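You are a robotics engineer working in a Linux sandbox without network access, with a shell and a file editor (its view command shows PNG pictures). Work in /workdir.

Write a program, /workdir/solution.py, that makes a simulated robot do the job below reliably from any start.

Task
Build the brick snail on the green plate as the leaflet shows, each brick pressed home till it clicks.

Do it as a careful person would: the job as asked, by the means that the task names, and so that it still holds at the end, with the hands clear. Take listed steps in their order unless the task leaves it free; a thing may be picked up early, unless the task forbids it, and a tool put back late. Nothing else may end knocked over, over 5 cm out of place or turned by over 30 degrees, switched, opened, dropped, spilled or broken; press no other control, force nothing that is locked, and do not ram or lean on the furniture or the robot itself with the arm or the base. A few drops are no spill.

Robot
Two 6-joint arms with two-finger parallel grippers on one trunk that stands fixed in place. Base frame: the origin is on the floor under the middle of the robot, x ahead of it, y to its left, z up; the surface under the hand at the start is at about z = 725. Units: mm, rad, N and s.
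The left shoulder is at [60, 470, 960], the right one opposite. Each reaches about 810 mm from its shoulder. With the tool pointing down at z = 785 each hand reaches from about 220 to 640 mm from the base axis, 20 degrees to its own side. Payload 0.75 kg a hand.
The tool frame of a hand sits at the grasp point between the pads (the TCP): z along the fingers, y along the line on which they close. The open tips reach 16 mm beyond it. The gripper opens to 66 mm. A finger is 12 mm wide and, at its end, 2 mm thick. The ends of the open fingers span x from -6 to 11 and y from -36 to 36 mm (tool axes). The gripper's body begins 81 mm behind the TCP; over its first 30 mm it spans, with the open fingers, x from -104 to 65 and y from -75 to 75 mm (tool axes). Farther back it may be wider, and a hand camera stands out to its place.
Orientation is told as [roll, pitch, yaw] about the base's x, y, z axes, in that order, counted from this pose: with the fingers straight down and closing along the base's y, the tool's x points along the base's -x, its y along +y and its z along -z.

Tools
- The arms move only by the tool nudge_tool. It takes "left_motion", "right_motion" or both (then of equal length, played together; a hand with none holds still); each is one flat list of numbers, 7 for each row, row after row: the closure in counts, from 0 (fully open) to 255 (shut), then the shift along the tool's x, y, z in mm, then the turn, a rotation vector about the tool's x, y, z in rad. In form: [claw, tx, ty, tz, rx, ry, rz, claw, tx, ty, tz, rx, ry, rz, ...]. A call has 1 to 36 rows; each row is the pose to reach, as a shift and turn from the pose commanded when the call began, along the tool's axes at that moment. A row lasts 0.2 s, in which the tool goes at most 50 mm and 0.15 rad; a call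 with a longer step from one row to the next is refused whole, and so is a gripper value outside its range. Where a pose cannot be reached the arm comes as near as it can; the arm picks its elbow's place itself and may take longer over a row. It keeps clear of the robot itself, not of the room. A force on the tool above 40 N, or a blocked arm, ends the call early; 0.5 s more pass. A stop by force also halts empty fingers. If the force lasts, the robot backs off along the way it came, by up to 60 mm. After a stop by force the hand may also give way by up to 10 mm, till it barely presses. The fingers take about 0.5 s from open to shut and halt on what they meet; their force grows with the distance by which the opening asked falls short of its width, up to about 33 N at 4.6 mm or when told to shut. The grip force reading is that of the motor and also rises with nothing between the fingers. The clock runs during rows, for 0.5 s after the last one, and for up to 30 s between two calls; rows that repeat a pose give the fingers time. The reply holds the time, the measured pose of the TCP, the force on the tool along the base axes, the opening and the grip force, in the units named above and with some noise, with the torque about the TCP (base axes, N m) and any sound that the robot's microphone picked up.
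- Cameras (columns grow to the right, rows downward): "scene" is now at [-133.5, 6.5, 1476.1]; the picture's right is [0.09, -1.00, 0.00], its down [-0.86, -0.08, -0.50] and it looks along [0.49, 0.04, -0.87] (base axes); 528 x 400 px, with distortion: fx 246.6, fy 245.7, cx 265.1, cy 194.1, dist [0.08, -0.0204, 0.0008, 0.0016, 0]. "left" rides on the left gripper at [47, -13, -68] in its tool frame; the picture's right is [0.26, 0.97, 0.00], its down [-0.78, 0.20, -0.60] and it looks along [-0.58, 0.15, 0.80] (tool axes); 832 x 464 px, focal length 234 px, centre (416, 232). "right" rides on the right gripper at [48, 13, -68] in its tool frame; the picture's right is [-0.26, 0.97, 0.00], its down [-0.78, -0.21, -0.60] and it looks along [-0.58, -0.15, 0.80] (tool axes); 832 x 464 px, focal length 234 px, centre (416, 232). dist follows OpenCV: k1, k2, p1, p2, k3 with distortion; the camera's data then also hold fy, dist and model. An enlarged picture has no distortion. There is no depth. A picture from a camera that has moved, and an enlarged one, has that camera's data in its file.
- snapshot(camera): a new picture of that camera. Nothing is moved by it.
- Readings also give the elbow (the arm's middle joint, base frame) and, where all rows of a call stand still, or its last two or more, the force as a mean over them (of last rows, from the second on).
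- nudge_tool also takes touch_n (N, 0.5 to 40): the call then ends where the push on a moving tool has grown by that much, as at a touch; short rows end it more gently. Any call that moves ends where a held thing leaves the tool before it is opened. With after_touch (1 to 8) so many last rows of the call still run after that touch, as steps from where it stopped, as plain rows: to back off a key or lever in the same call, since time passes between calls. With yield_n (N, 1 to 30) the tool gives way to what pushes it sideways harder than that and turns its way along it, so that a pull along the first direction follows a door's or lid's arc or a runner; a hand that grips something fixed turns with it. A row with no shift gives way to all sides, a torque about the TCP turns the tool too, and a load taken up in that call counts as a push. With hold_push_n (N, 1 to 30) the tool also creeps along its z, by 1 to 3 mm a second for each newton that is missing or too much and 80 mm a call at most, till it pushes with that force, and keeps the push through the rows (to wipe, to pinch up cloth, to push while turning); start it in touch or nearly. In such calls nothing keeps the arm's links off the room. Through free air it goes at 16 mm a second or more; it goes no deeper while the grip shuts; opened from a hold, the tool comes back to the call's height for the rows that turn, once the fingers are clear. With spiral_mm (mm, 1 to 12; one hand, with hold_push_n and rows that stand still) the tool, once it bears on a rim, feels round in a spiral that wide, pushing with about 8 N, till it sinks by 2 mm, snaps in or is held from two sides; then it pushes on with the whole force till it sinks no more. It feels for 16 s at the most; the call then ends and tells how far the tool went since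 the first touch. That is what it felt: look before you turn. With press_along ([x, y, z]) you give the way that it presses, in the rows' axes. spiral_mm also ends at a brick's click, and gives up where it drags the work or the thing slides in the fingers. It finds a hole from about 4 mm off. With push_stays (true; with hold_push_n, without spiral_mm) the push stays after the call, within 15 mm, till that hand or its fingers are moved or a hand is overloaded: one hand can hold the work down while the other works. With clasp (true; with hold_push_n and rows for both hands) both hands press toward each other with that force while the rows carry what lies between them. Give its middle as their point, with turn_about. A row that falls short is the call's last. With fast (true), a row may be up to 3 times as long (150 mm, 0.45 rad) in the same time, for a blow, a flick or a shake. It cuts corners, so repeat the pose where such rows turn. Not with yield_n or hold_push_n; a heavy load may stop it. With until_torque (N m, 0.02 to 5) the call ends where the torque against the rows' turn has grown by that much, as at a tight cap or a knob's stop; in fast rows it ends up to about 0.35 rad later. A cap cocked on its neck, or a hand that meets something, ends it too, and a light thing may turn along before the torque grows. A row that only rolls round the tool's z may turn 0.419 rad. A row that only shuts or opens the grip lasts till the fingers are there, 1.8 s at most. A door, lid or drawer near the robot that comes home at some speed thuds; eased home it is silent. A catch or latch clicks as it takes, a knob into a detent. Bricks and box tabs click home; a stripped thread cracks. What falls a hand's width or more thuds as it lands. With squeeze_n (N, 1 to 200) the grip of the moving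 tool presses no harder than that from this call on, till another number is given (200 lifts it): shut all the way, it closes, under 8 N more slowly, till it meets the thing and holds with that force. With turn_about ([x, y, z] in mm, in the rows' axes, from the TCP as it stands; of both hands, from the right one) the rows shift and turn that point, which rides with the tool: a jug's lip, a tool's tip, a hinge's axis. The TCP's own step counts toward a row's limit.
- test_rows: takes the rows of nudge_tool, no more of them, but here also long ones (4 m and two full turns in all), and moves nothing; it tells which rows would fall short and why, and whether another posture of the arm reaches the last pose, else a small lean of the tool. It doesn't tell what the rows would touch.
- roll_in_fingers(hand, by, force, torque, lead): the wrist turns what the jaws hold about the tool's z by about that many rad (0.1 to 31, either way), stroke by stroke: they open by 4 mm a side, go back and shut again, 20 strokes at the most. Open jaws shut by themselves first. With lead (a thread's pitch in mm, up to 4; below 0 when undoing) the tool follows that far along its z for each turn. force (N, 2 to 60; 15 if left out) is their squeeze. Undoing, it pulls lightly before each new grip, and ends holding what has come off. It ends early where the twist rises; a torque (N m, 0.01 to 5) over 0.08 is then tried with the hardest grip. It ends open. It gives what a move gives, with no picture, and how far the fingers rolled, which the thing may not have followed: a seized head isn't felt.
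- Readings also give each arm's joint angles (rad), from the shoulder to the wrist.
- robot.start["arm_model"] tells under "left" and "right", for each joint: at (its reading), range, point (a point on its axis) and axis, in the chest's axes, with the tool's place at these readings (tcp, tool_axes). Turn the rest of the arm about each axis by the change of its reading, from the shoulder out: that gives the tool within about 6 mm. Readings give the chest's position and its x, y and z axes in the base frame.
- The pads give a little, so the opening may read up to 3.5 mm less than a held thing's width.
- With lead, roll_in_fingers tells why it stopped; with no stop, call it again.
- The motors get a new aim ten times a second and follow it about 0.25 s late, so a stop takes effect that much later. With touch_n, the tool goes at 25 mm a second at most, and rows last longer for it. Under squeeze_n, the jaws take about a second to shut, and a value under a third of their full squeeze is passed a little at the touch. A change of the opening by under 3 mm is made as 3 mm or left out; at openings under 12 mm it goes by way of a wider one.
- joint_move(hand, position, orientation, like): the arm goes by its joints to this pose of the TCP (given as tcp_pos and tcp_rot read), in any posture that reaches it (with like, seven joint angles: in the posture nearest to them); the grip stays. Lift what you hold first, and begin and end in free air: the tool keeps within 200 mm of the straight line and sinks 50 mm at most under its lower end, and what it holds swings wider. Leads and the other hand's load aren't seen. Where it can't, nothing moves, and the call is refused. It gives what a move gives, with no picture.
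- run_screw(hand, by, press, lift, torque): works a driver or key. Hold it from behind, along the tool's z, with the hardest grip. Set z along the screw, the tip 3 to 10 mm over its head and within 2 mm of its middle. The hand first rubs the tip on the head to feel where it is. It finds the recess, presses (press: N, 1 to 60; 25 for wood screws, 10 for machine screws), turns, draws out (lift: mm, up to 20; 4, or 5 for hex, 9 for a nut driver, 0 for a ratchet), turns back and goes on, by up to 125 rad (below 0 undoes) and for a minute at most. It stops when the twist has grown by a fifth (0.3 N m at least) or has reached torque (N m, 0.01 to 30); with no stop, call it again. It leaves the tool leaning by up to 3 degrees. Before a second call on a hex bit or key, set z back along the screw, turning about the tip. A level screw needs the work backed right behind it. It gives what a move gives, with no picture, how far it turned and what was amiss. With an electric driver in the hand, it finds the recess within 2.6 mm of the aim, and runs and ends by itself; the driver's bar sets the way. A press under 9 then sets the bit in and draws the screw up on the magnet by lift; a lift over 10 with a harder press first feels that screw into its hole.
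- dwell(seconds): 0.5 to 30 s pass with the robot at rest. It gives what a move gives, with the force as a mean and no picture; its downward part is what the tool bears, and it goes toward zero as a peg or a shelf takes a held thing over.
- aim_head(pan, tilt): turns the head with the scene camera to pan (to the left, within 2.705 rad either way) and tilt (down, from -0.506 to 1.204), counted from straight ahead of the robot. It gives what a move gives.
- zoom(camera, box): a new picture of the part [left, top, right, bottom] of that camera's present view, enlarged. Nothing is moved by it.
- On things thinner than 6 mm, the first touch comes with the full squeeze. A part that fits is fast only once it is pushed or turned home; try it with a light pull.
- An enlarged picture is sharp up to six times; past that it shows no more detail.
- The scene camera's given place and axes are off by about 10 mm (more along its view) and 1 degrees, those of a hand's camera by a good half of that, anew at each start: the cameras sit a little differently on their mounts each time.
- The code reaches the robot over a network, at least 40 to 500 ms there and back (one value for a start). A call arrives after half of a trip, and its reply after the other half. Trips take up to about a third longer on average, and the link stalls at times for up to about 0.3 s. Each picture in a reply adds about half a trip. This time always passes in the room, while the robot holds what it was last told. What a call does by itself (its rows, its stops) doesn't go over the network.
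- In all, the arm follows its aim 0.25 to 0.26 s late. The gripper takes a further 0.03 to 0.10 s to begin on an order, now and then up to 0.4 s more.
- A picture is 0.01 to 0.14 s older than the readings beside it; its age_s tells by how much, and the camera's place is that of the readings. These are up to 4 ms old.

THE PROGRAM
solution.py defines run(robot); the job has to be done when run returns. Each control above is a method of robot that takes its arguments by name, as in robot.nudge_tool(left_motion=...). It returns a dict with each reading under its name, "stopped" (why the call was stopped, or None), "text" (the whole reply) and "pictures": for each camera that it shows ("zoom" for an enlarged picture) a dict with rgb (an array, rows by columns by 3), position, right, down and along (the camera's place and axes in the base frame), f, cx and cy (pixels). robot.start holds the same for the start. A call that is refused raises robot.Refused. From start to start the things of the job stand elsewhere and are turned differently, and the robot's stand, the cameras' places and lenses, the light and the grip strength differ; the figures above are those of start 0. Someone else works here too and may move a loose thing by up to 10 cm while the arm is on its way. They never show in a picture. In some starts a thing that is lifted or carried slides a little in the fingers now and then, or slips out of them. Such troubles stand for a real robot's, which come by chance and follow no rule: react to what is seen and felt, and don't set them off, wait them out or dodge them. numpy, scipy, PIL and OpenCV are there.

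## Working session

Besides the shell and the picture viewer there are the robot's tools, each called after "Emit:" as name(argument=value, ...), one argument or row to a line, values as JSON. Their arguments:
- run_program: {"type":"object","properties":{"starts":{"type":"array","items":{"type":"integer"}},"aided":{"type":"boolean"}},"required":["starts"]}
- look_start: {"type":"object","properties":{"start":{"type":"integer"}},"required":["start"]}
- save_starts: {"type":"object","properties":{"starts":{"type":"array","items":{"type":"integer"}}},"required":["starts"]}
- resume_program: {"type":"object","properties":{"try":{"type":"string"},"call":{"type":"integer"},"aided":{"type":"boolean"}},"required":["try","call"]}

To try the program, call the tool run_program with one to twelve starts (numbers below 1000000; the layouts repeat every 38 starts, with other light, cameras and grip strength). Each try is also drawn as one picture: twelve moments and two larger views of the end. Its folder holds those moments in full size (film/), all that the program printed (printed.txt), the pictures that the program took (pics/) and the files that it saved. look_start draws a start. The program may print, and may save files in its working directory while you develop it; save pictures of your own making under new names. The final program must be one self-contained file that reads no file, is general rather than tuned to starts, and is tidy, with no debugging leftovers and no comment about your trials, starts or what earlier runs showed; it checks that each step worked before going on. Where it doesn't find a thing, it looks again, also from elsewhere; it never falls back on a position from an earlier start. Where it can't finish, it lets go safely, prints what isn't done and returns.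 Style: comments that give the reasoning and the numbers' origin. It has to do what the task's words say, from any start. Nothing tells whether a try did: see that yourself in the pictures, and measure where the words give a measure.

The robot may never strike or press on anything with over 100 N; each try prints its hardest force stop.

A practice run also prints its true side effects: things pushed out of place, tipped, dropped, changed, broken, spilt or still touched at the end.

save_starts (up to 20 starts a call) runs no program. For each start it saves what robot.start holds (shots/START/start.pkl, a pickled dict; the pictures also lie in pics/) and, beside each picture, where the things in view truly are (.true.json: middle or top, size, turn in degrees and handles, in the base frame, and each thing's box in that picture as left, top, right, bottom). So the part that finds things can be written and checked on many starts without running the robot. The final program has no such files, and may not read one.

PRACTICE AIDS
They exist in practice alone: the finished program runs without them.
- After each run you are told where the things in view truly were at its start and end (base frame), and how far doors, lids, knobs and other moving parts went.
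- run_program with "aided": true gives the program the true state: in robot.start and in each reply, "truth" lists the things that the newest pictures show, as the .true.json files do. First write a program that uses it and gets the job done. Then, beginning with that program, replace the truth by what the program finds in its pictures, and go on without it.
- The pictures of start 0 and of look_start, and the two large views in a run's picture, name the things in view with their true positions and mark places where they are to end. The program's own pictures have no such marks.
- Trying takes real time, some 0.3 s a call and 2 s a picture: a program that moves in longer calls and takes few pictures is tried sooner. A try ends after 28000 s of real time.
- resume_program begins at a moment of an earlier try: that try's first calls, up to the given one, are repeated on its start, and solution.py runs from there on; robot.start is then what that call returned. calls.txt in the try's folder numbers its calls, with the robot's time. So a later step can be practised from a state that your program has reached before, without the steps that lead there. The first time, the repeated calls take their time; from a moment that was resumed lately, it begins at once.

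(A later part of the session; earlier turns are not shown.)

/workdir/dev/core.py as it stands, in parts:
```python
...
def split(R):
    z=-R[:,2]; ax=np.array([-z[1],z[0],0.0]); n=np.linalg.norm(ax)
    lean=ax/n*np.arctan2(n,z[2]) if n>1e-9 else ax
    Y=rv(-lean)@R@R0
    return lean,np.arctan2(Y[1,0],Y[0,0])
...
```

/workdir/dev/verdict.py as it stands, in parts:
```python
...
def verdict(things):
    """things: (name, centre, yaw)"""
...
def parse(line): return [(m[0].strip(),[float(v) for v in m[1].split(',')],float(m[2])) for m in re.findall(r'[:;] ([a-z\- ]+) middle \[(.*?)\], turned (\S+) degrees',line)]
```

```bash
cd /workdir && cat > /tmp/v026.py <<'EOF'
import sys; sys.path.insert(0,'dev')
from verdict import *
E={
26:": green base plate middle [405.0, 69.0, 730.0], turned 94.0 degrees; yellow two-by-four brick middle [403.0, 101.0, 743.0], turned 94.0 degrees; yellow two-by-four brick middle [408.0, 37.0, 743.0], turned -86.0 degrees; red two-by-four brick middle [407.0, 53.0, 762.0], turned -86.0 degrees; orange two-by-two sloped brick middle [405.0, 69.0, 782.0], turned 94.0 degrees; orange two-by-two sloped brick middle [408.0, 37.0, 782.0], turned -86.0 degrees; red two-by-two building tile middle [406.0, 53.0, 792.0], turned -176.0 degrees; yellow two-by-two brick middle [402.0, 117.0, 762.0], turned 4.0 degrees; yellow two-by-two brick middle [402.0, 117.0, 782.0], turned 4.0 degrees; black round brick middle [393.0, 124.0, 801.0], turned 126.0 degrees; black round brick middle [409.0, 125.0, 801.0], turned -151.0 degrees",
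27:": green base plate middle [390.0, -110.0, 730.0], turned -74.0 degrees; yellow two-by-four brick middle [381.0, -80.0, 743.0], turned -74.0 degrees; yellow two-by-four brick middle [399.0, -141.0, 743.0], turned 106.0 degrees; red two-by-four brick middle [386.0, -95.0, 762.0], turned -74.0 degrees; orange two-by-two sloped brick middle [381.0, -80.0, 782.0], turned 106.0 degrees; orange two-by-two sloped brick middle [390.0, -110.0, 782.0], turned -74.0 degrees; red two-by-two building tile middle [386.0, -95.0, 792.0], turned -164.0 degrees; yellow two-by-two brick middle [404.0, -156.0, 781.0], turned 16.0 degrees; yellow two-by-two brick middle [404.0, -156.0, 762.0], turned -74.0 degrees; black round brick middle [398.0, -166.0, 801.0], turned 143.0 degrees; black round brick middle [414.0, -162.0, 801.0], turned -158.0 degrees",
28:": green base plate middle [442.0, -70.0, 730.0], turned -24.0 degrees; yellow two-by-four brick middle [471.0, -83.0, 743.0], turned -24.0 degrees; yellow two-by-four brick middle [413.0, -57.0, 743.0], turned -24.0 degrees; red two-by-four brick middle [457.0, -77.0, 762.0], turned 156.0 degrees; orange two-by-two sloped brick middle [471.0, -83.0, 781.0], turned -24.0 degrees; orange two-by-two sloped brick middle [442.0, -70.0, 782.0], turned 156.0 degrees; red two-by-two building tile middle [457.0, -77.0, 792.0], turned -24.0 degrees; yellow two-by-two brick middle [398.0, -51.0, 782.0], turned -114.0 degrees; yellow two-by-two brick middle [398.0, -51.0, 762.0], turned -114.0 degrees; black round brick middle [388.0, -55.0, 801.0], turned -170.0 degrees; black round brick middle [394.0, -40.0, 801.0], turned 108.0 degrees",
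29:": green base plate middle [365.0, -39.0, 730.0], turned 89.0 degrees; yellow two-by-four brick middle [365.0, -71.0, 743.0], turned -91.0 degrees; yellow two-by-four brick middle [366.0, -7.0, 743.0], turned -91.0 degrees; red two-by-four brick middle [365.0, -55.0, 762.0], turned -91.0 degrees; orange two-by-two sloped brick middle [365.0, -71.0, 781.0], turned -91.0 degrees; orange two-by-two sloped brick middle [365.0, -39.0, 781.0], turned 89.0 degrees; red two-by-two building tile middle [365.0, -55.0, 792.0], turned -91.0 degrees; yellow two-by-two brick middle [366.0, 9.0, 762.0], turned -1.0 degrees; yellow two-by-two brick middle [366.0, 9.0, 781.0], turned 89.0 degrees; black round brick middle [358.0, 17.0, 801.0], turned -9.0 degrees; black round brick middle [374.0, 17.0, 801.0], turned -9.0 degrees",
30:": green base plate middle [435.0, -37.0, 730.0], turned -172.0 degrees; yellow two-by-four brick middle [467.0, -32.0, 743.0], turned -172.0 degrees; yellow two-by-four brick middle [403.0, -42.0, 743.0], turned 8.0 degrees; red two-by-four brick middle [451.0, -35.0, 762.0], turned -172.0 degrees; orange two-by-two sloped brick middle [467.0, -32.0, 782.0], turned 8.0 degrees; orange two-by-two sloped brick middle [435.0, -37.0, 782.0], turned -172.0 degrees; red two-by-two building tile middle [451.0, -35.0, 792.0], turned -172.0 degrees; yellow two-by-two brick middle [387.0, -44.0, 782.0], turned 98.0 degrees; yellow two-by-two brick middle [387.0, -44.0, 762.0], turned 8.0 degrees; black round brick middle [380.0, -53.0, 801.0], turned 42.0 degrees; black round brick middle [378.0, -37.0, 801.0], turned 141.0 degrees",
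31:": green base plate middle [441.0, 63.0, 730.0], turned -19.0 degrees; yellow two-by-four brick middle [411.0, 74.0, 743.0], turned 161.0 degrees; yellow two-by-four brick middle [472.0, 53.0, 743.0], turned 161.0 degrees; red two-by-four brick middle [456.0, 58.0, 762.0], turned 161.0 degrees; orange two-by-two sloped brick middle [441.0, 63.0, 782.0], turned 161.0 degrees; orange two-by-two sloped brick middle [472.0, 53.0, 782.0], turned -19.0 degrees; red two-by-two building tile middle [456.0, 58.0, 792.0], turned -110.0 degrees; yellow two-by-two brick middle [396.0, 79.0, 762.0], turned 71.0 degrees; yellow two-by-two brick middle [396.0, 79.0, 781.0], turned 71.0 degrees; black round brick middle [386.0, 74.0, 801.0], turned -102.0 degrees; black round brick middle [391.0, 89.0, 801.0], turned -129.0 degrees"}
for k,l in E.items(): print(k,verdict(parse(l)))
EOF
python3 /tmp/v026.py; cat runs/026_start31/printed.txt; sed -n 1,110p runs/026_start31/calls.txt | grep -v nudge_tool | tr '\n' ';'; ls runs/026_start31/pics | head -80 | tr '\n' ' '; ls runs/026_start31/film
```

```text
26 ALL TEN RIGHT
27 ALL TEN RIGHT
28 ALL TEN RIGHT
29 ALL TEN RIGHT
30 ALL TEN RIGHT
31 ALL TEN RIGHT
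After 0 bricks: stopped in row 9 (left hand): the held thing left the tool; the commanded pose is now the measured one
The snail is built.
3 7.4 s aim_head;4 7.8 s snapshot;5 8.2 s zoom;6 8.7 s zoom;7 9.1 s zoom;9 16.6 s snapshot;11 19.7 s snapshot;14 26.8 s snapshot;16 30.4 s snapshot;18 36.6 s aim_head;19 36.9 s snapshot;20 37.3 s zoom;21 37.7 s zoom;22 38.1 s zoom;24 49.3 s snapshot;27 52.4 s zoom;33 59.5 s zoom;39 71.1 s aim_head;40 71.4 s snapshot;41 71.8 s zoom;42 72.2 s zoom;43 72.6 s zoom;45 84.3 s snapshot;47 87.3 s zoom;48 87.9 s snapshot;50 93.6 s aim_head;51 93.9 s snapshot;52 94.3 s zoom;53 94.7 s zoom;54 95.1 s zoom;57 106.8 s snapshot;60 117.1 s snapshot;63 120.2 s zoom;69 127.5 s zoom;71 130.4 s snapshot;74 134.2 s zoom;76 135.9 s zoom;78 137.6 s zoom;80 139.1 s zoom;82 140.6 s zoom;83 141.0 s zoom;86 144.5 s zoom;89 147.6 s zoom;91 149.7 s zoom;93 151.4 s zoom;95 152.9 s zoom;97 154.5 s zoom;99 156.0 s zoom;101 157.5 s zoom;102 158.0 s zoom;104 159.9 s zoom;107 162.8 s zoom;109 164.9 s zoom;000_left.json 000_left.png 000_right.json 000_right.png 000_scene.json 000_scene.png 005_scene.json 005_scene.png 006_zoom.json 006_zoom.png 007_zoom.json 007_zoom.png 008_zoom.json 008_zoom.png 011_left.json 011_left.png 013_left.json 013_left.png 017_right.json 017_right.png 020_right.json 020_right.png 024_scene.json 024_scene.png 025_zoom.json 025_zoom.png 026_zoom.json 026_zoom.png 027_zoom.json 027_zoom.png 030_left.json 030_left.png 033_zoom.json 033_zoom.png 040_zoom.json 040_zoom.png 049_scene.json 049_scene.png 050_zoom.json 050_zoom.png 051_zoom.json 051_zoom.png 052_zoom.json 052_zoom.png 055_left.json 055_left.png 057_zoom.json 057_zoom.png 058_left.json 058_left.png 062_scene.json 062_scene.png 063_zoom.json 063_zoom.png 064_zoom.json 064_zoom.png 065_zoom.json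 065_zoom.png 069_right.json 069_right.png 073_left.json 073_left.png 076_zoom.json 076_zoom.png 084_zoom.json 084_zoom.png 086_left.json 086_left.png 090_zoom.json 090_zoom.png 092_zoom.json 092_zoom.png 094_zoom.json 094_zoom.png 096_zoom.json 096_zoom.png 098_zoom.json 098_zoom.png 099_zoom.json 099_zoom.png 00_0s.png
01_35s.png
02_71s.png
03_120s.png
04_166s.png
05_236s.png
06_327s.png
07_455s.png
08_595s.png
09_684s.png
10_802s.png
11_892s.png
```

View /workdir/runs/026_start31/film.png

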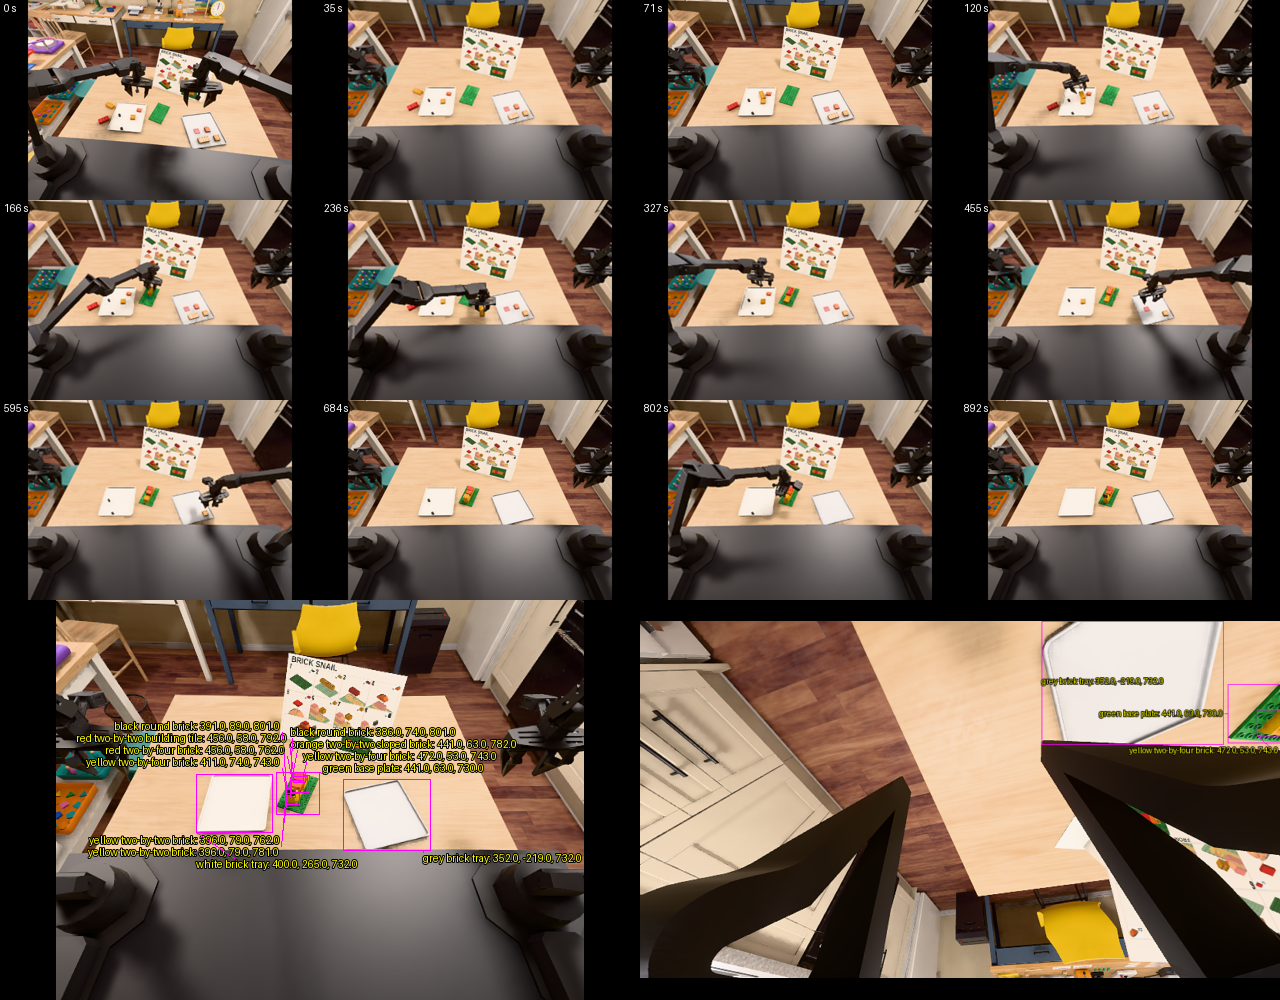

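```bash
cd /workdir && md5sum solution.py runs/025_start20/solution.py runs/026_start31/solution.py && python3 - <<'EOF'
import cv2,glob,numpy as np
def rd(p,w=640):
    im=cv2.imread(p); im=cv2.resize(im,(w,400),interpolation=cv2.INTER_AREA); cv2.putText(im,'/'.join(p.split('/')[1:]),(5,18),0,0.5,(255,0,255),1); return im
a=[rd('runs/026_start31/pics/025_zoom.png'),rd('runs/026_start31/pics/050_zoom.png')]
b=[rd(sorted(glob.glob(f'runs/{r}/pics/*_zoom.png'),key=lambda p:int(p.split('/')[-1].split('_')[0]))[-1]) for r in ('026_start31','026_start28')]
cv2.imwrite('pics/final_check.png',np.vstack([np.hstack(a),np.hstack(b)]))
EOF
grep -H . runs/025_*/printed.txt runs/026_*/printed.txt | grep -v "is built"
```

```text
e710d7f67785c1b838ea4b2bbef18a69  solution.py
e710d7f67785c1b838ea4b2bbef18a69  runs/025_start20/solution.py
e710d7f67785c1b838ea4b2bbef18a69  runs/026_start31/solution.py
runs/025_start23/printed.txt:After 9 bricks: the hand doesn't get to the brick
runs/026_start28/printed.txt:After 5 bricks: the brick has slid too far up the fingers
runs/026_start29/printed.txt:After 2 bricks: the hand doesn't get to the brick
runs/026_start30/printed.txt:After 4 bricks: the hand doesn't get to the brick
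runs/026_start31/printed.txt:After 0 bricks: stopped in row 9 (left hand): the held thing left the tool; the commanded pose is now the measured one
```

View /workdir/pics/final_check.png

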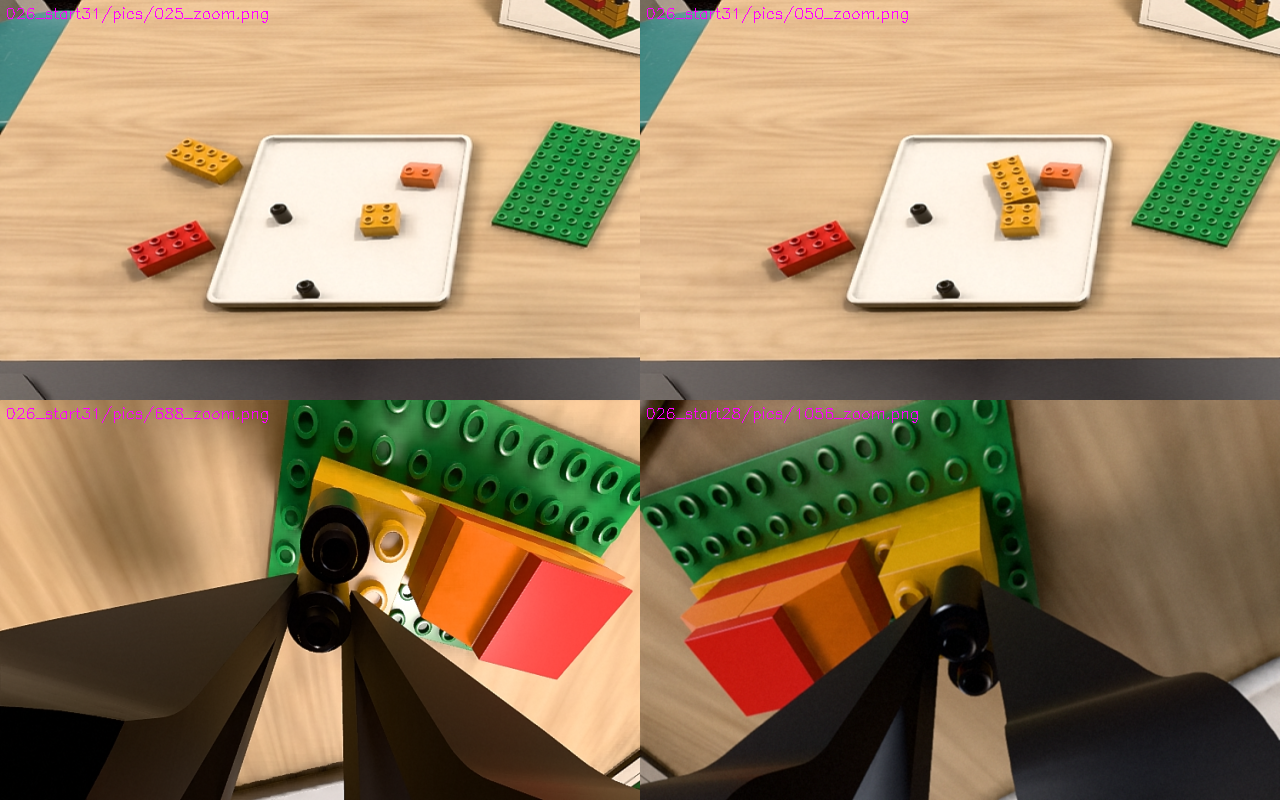

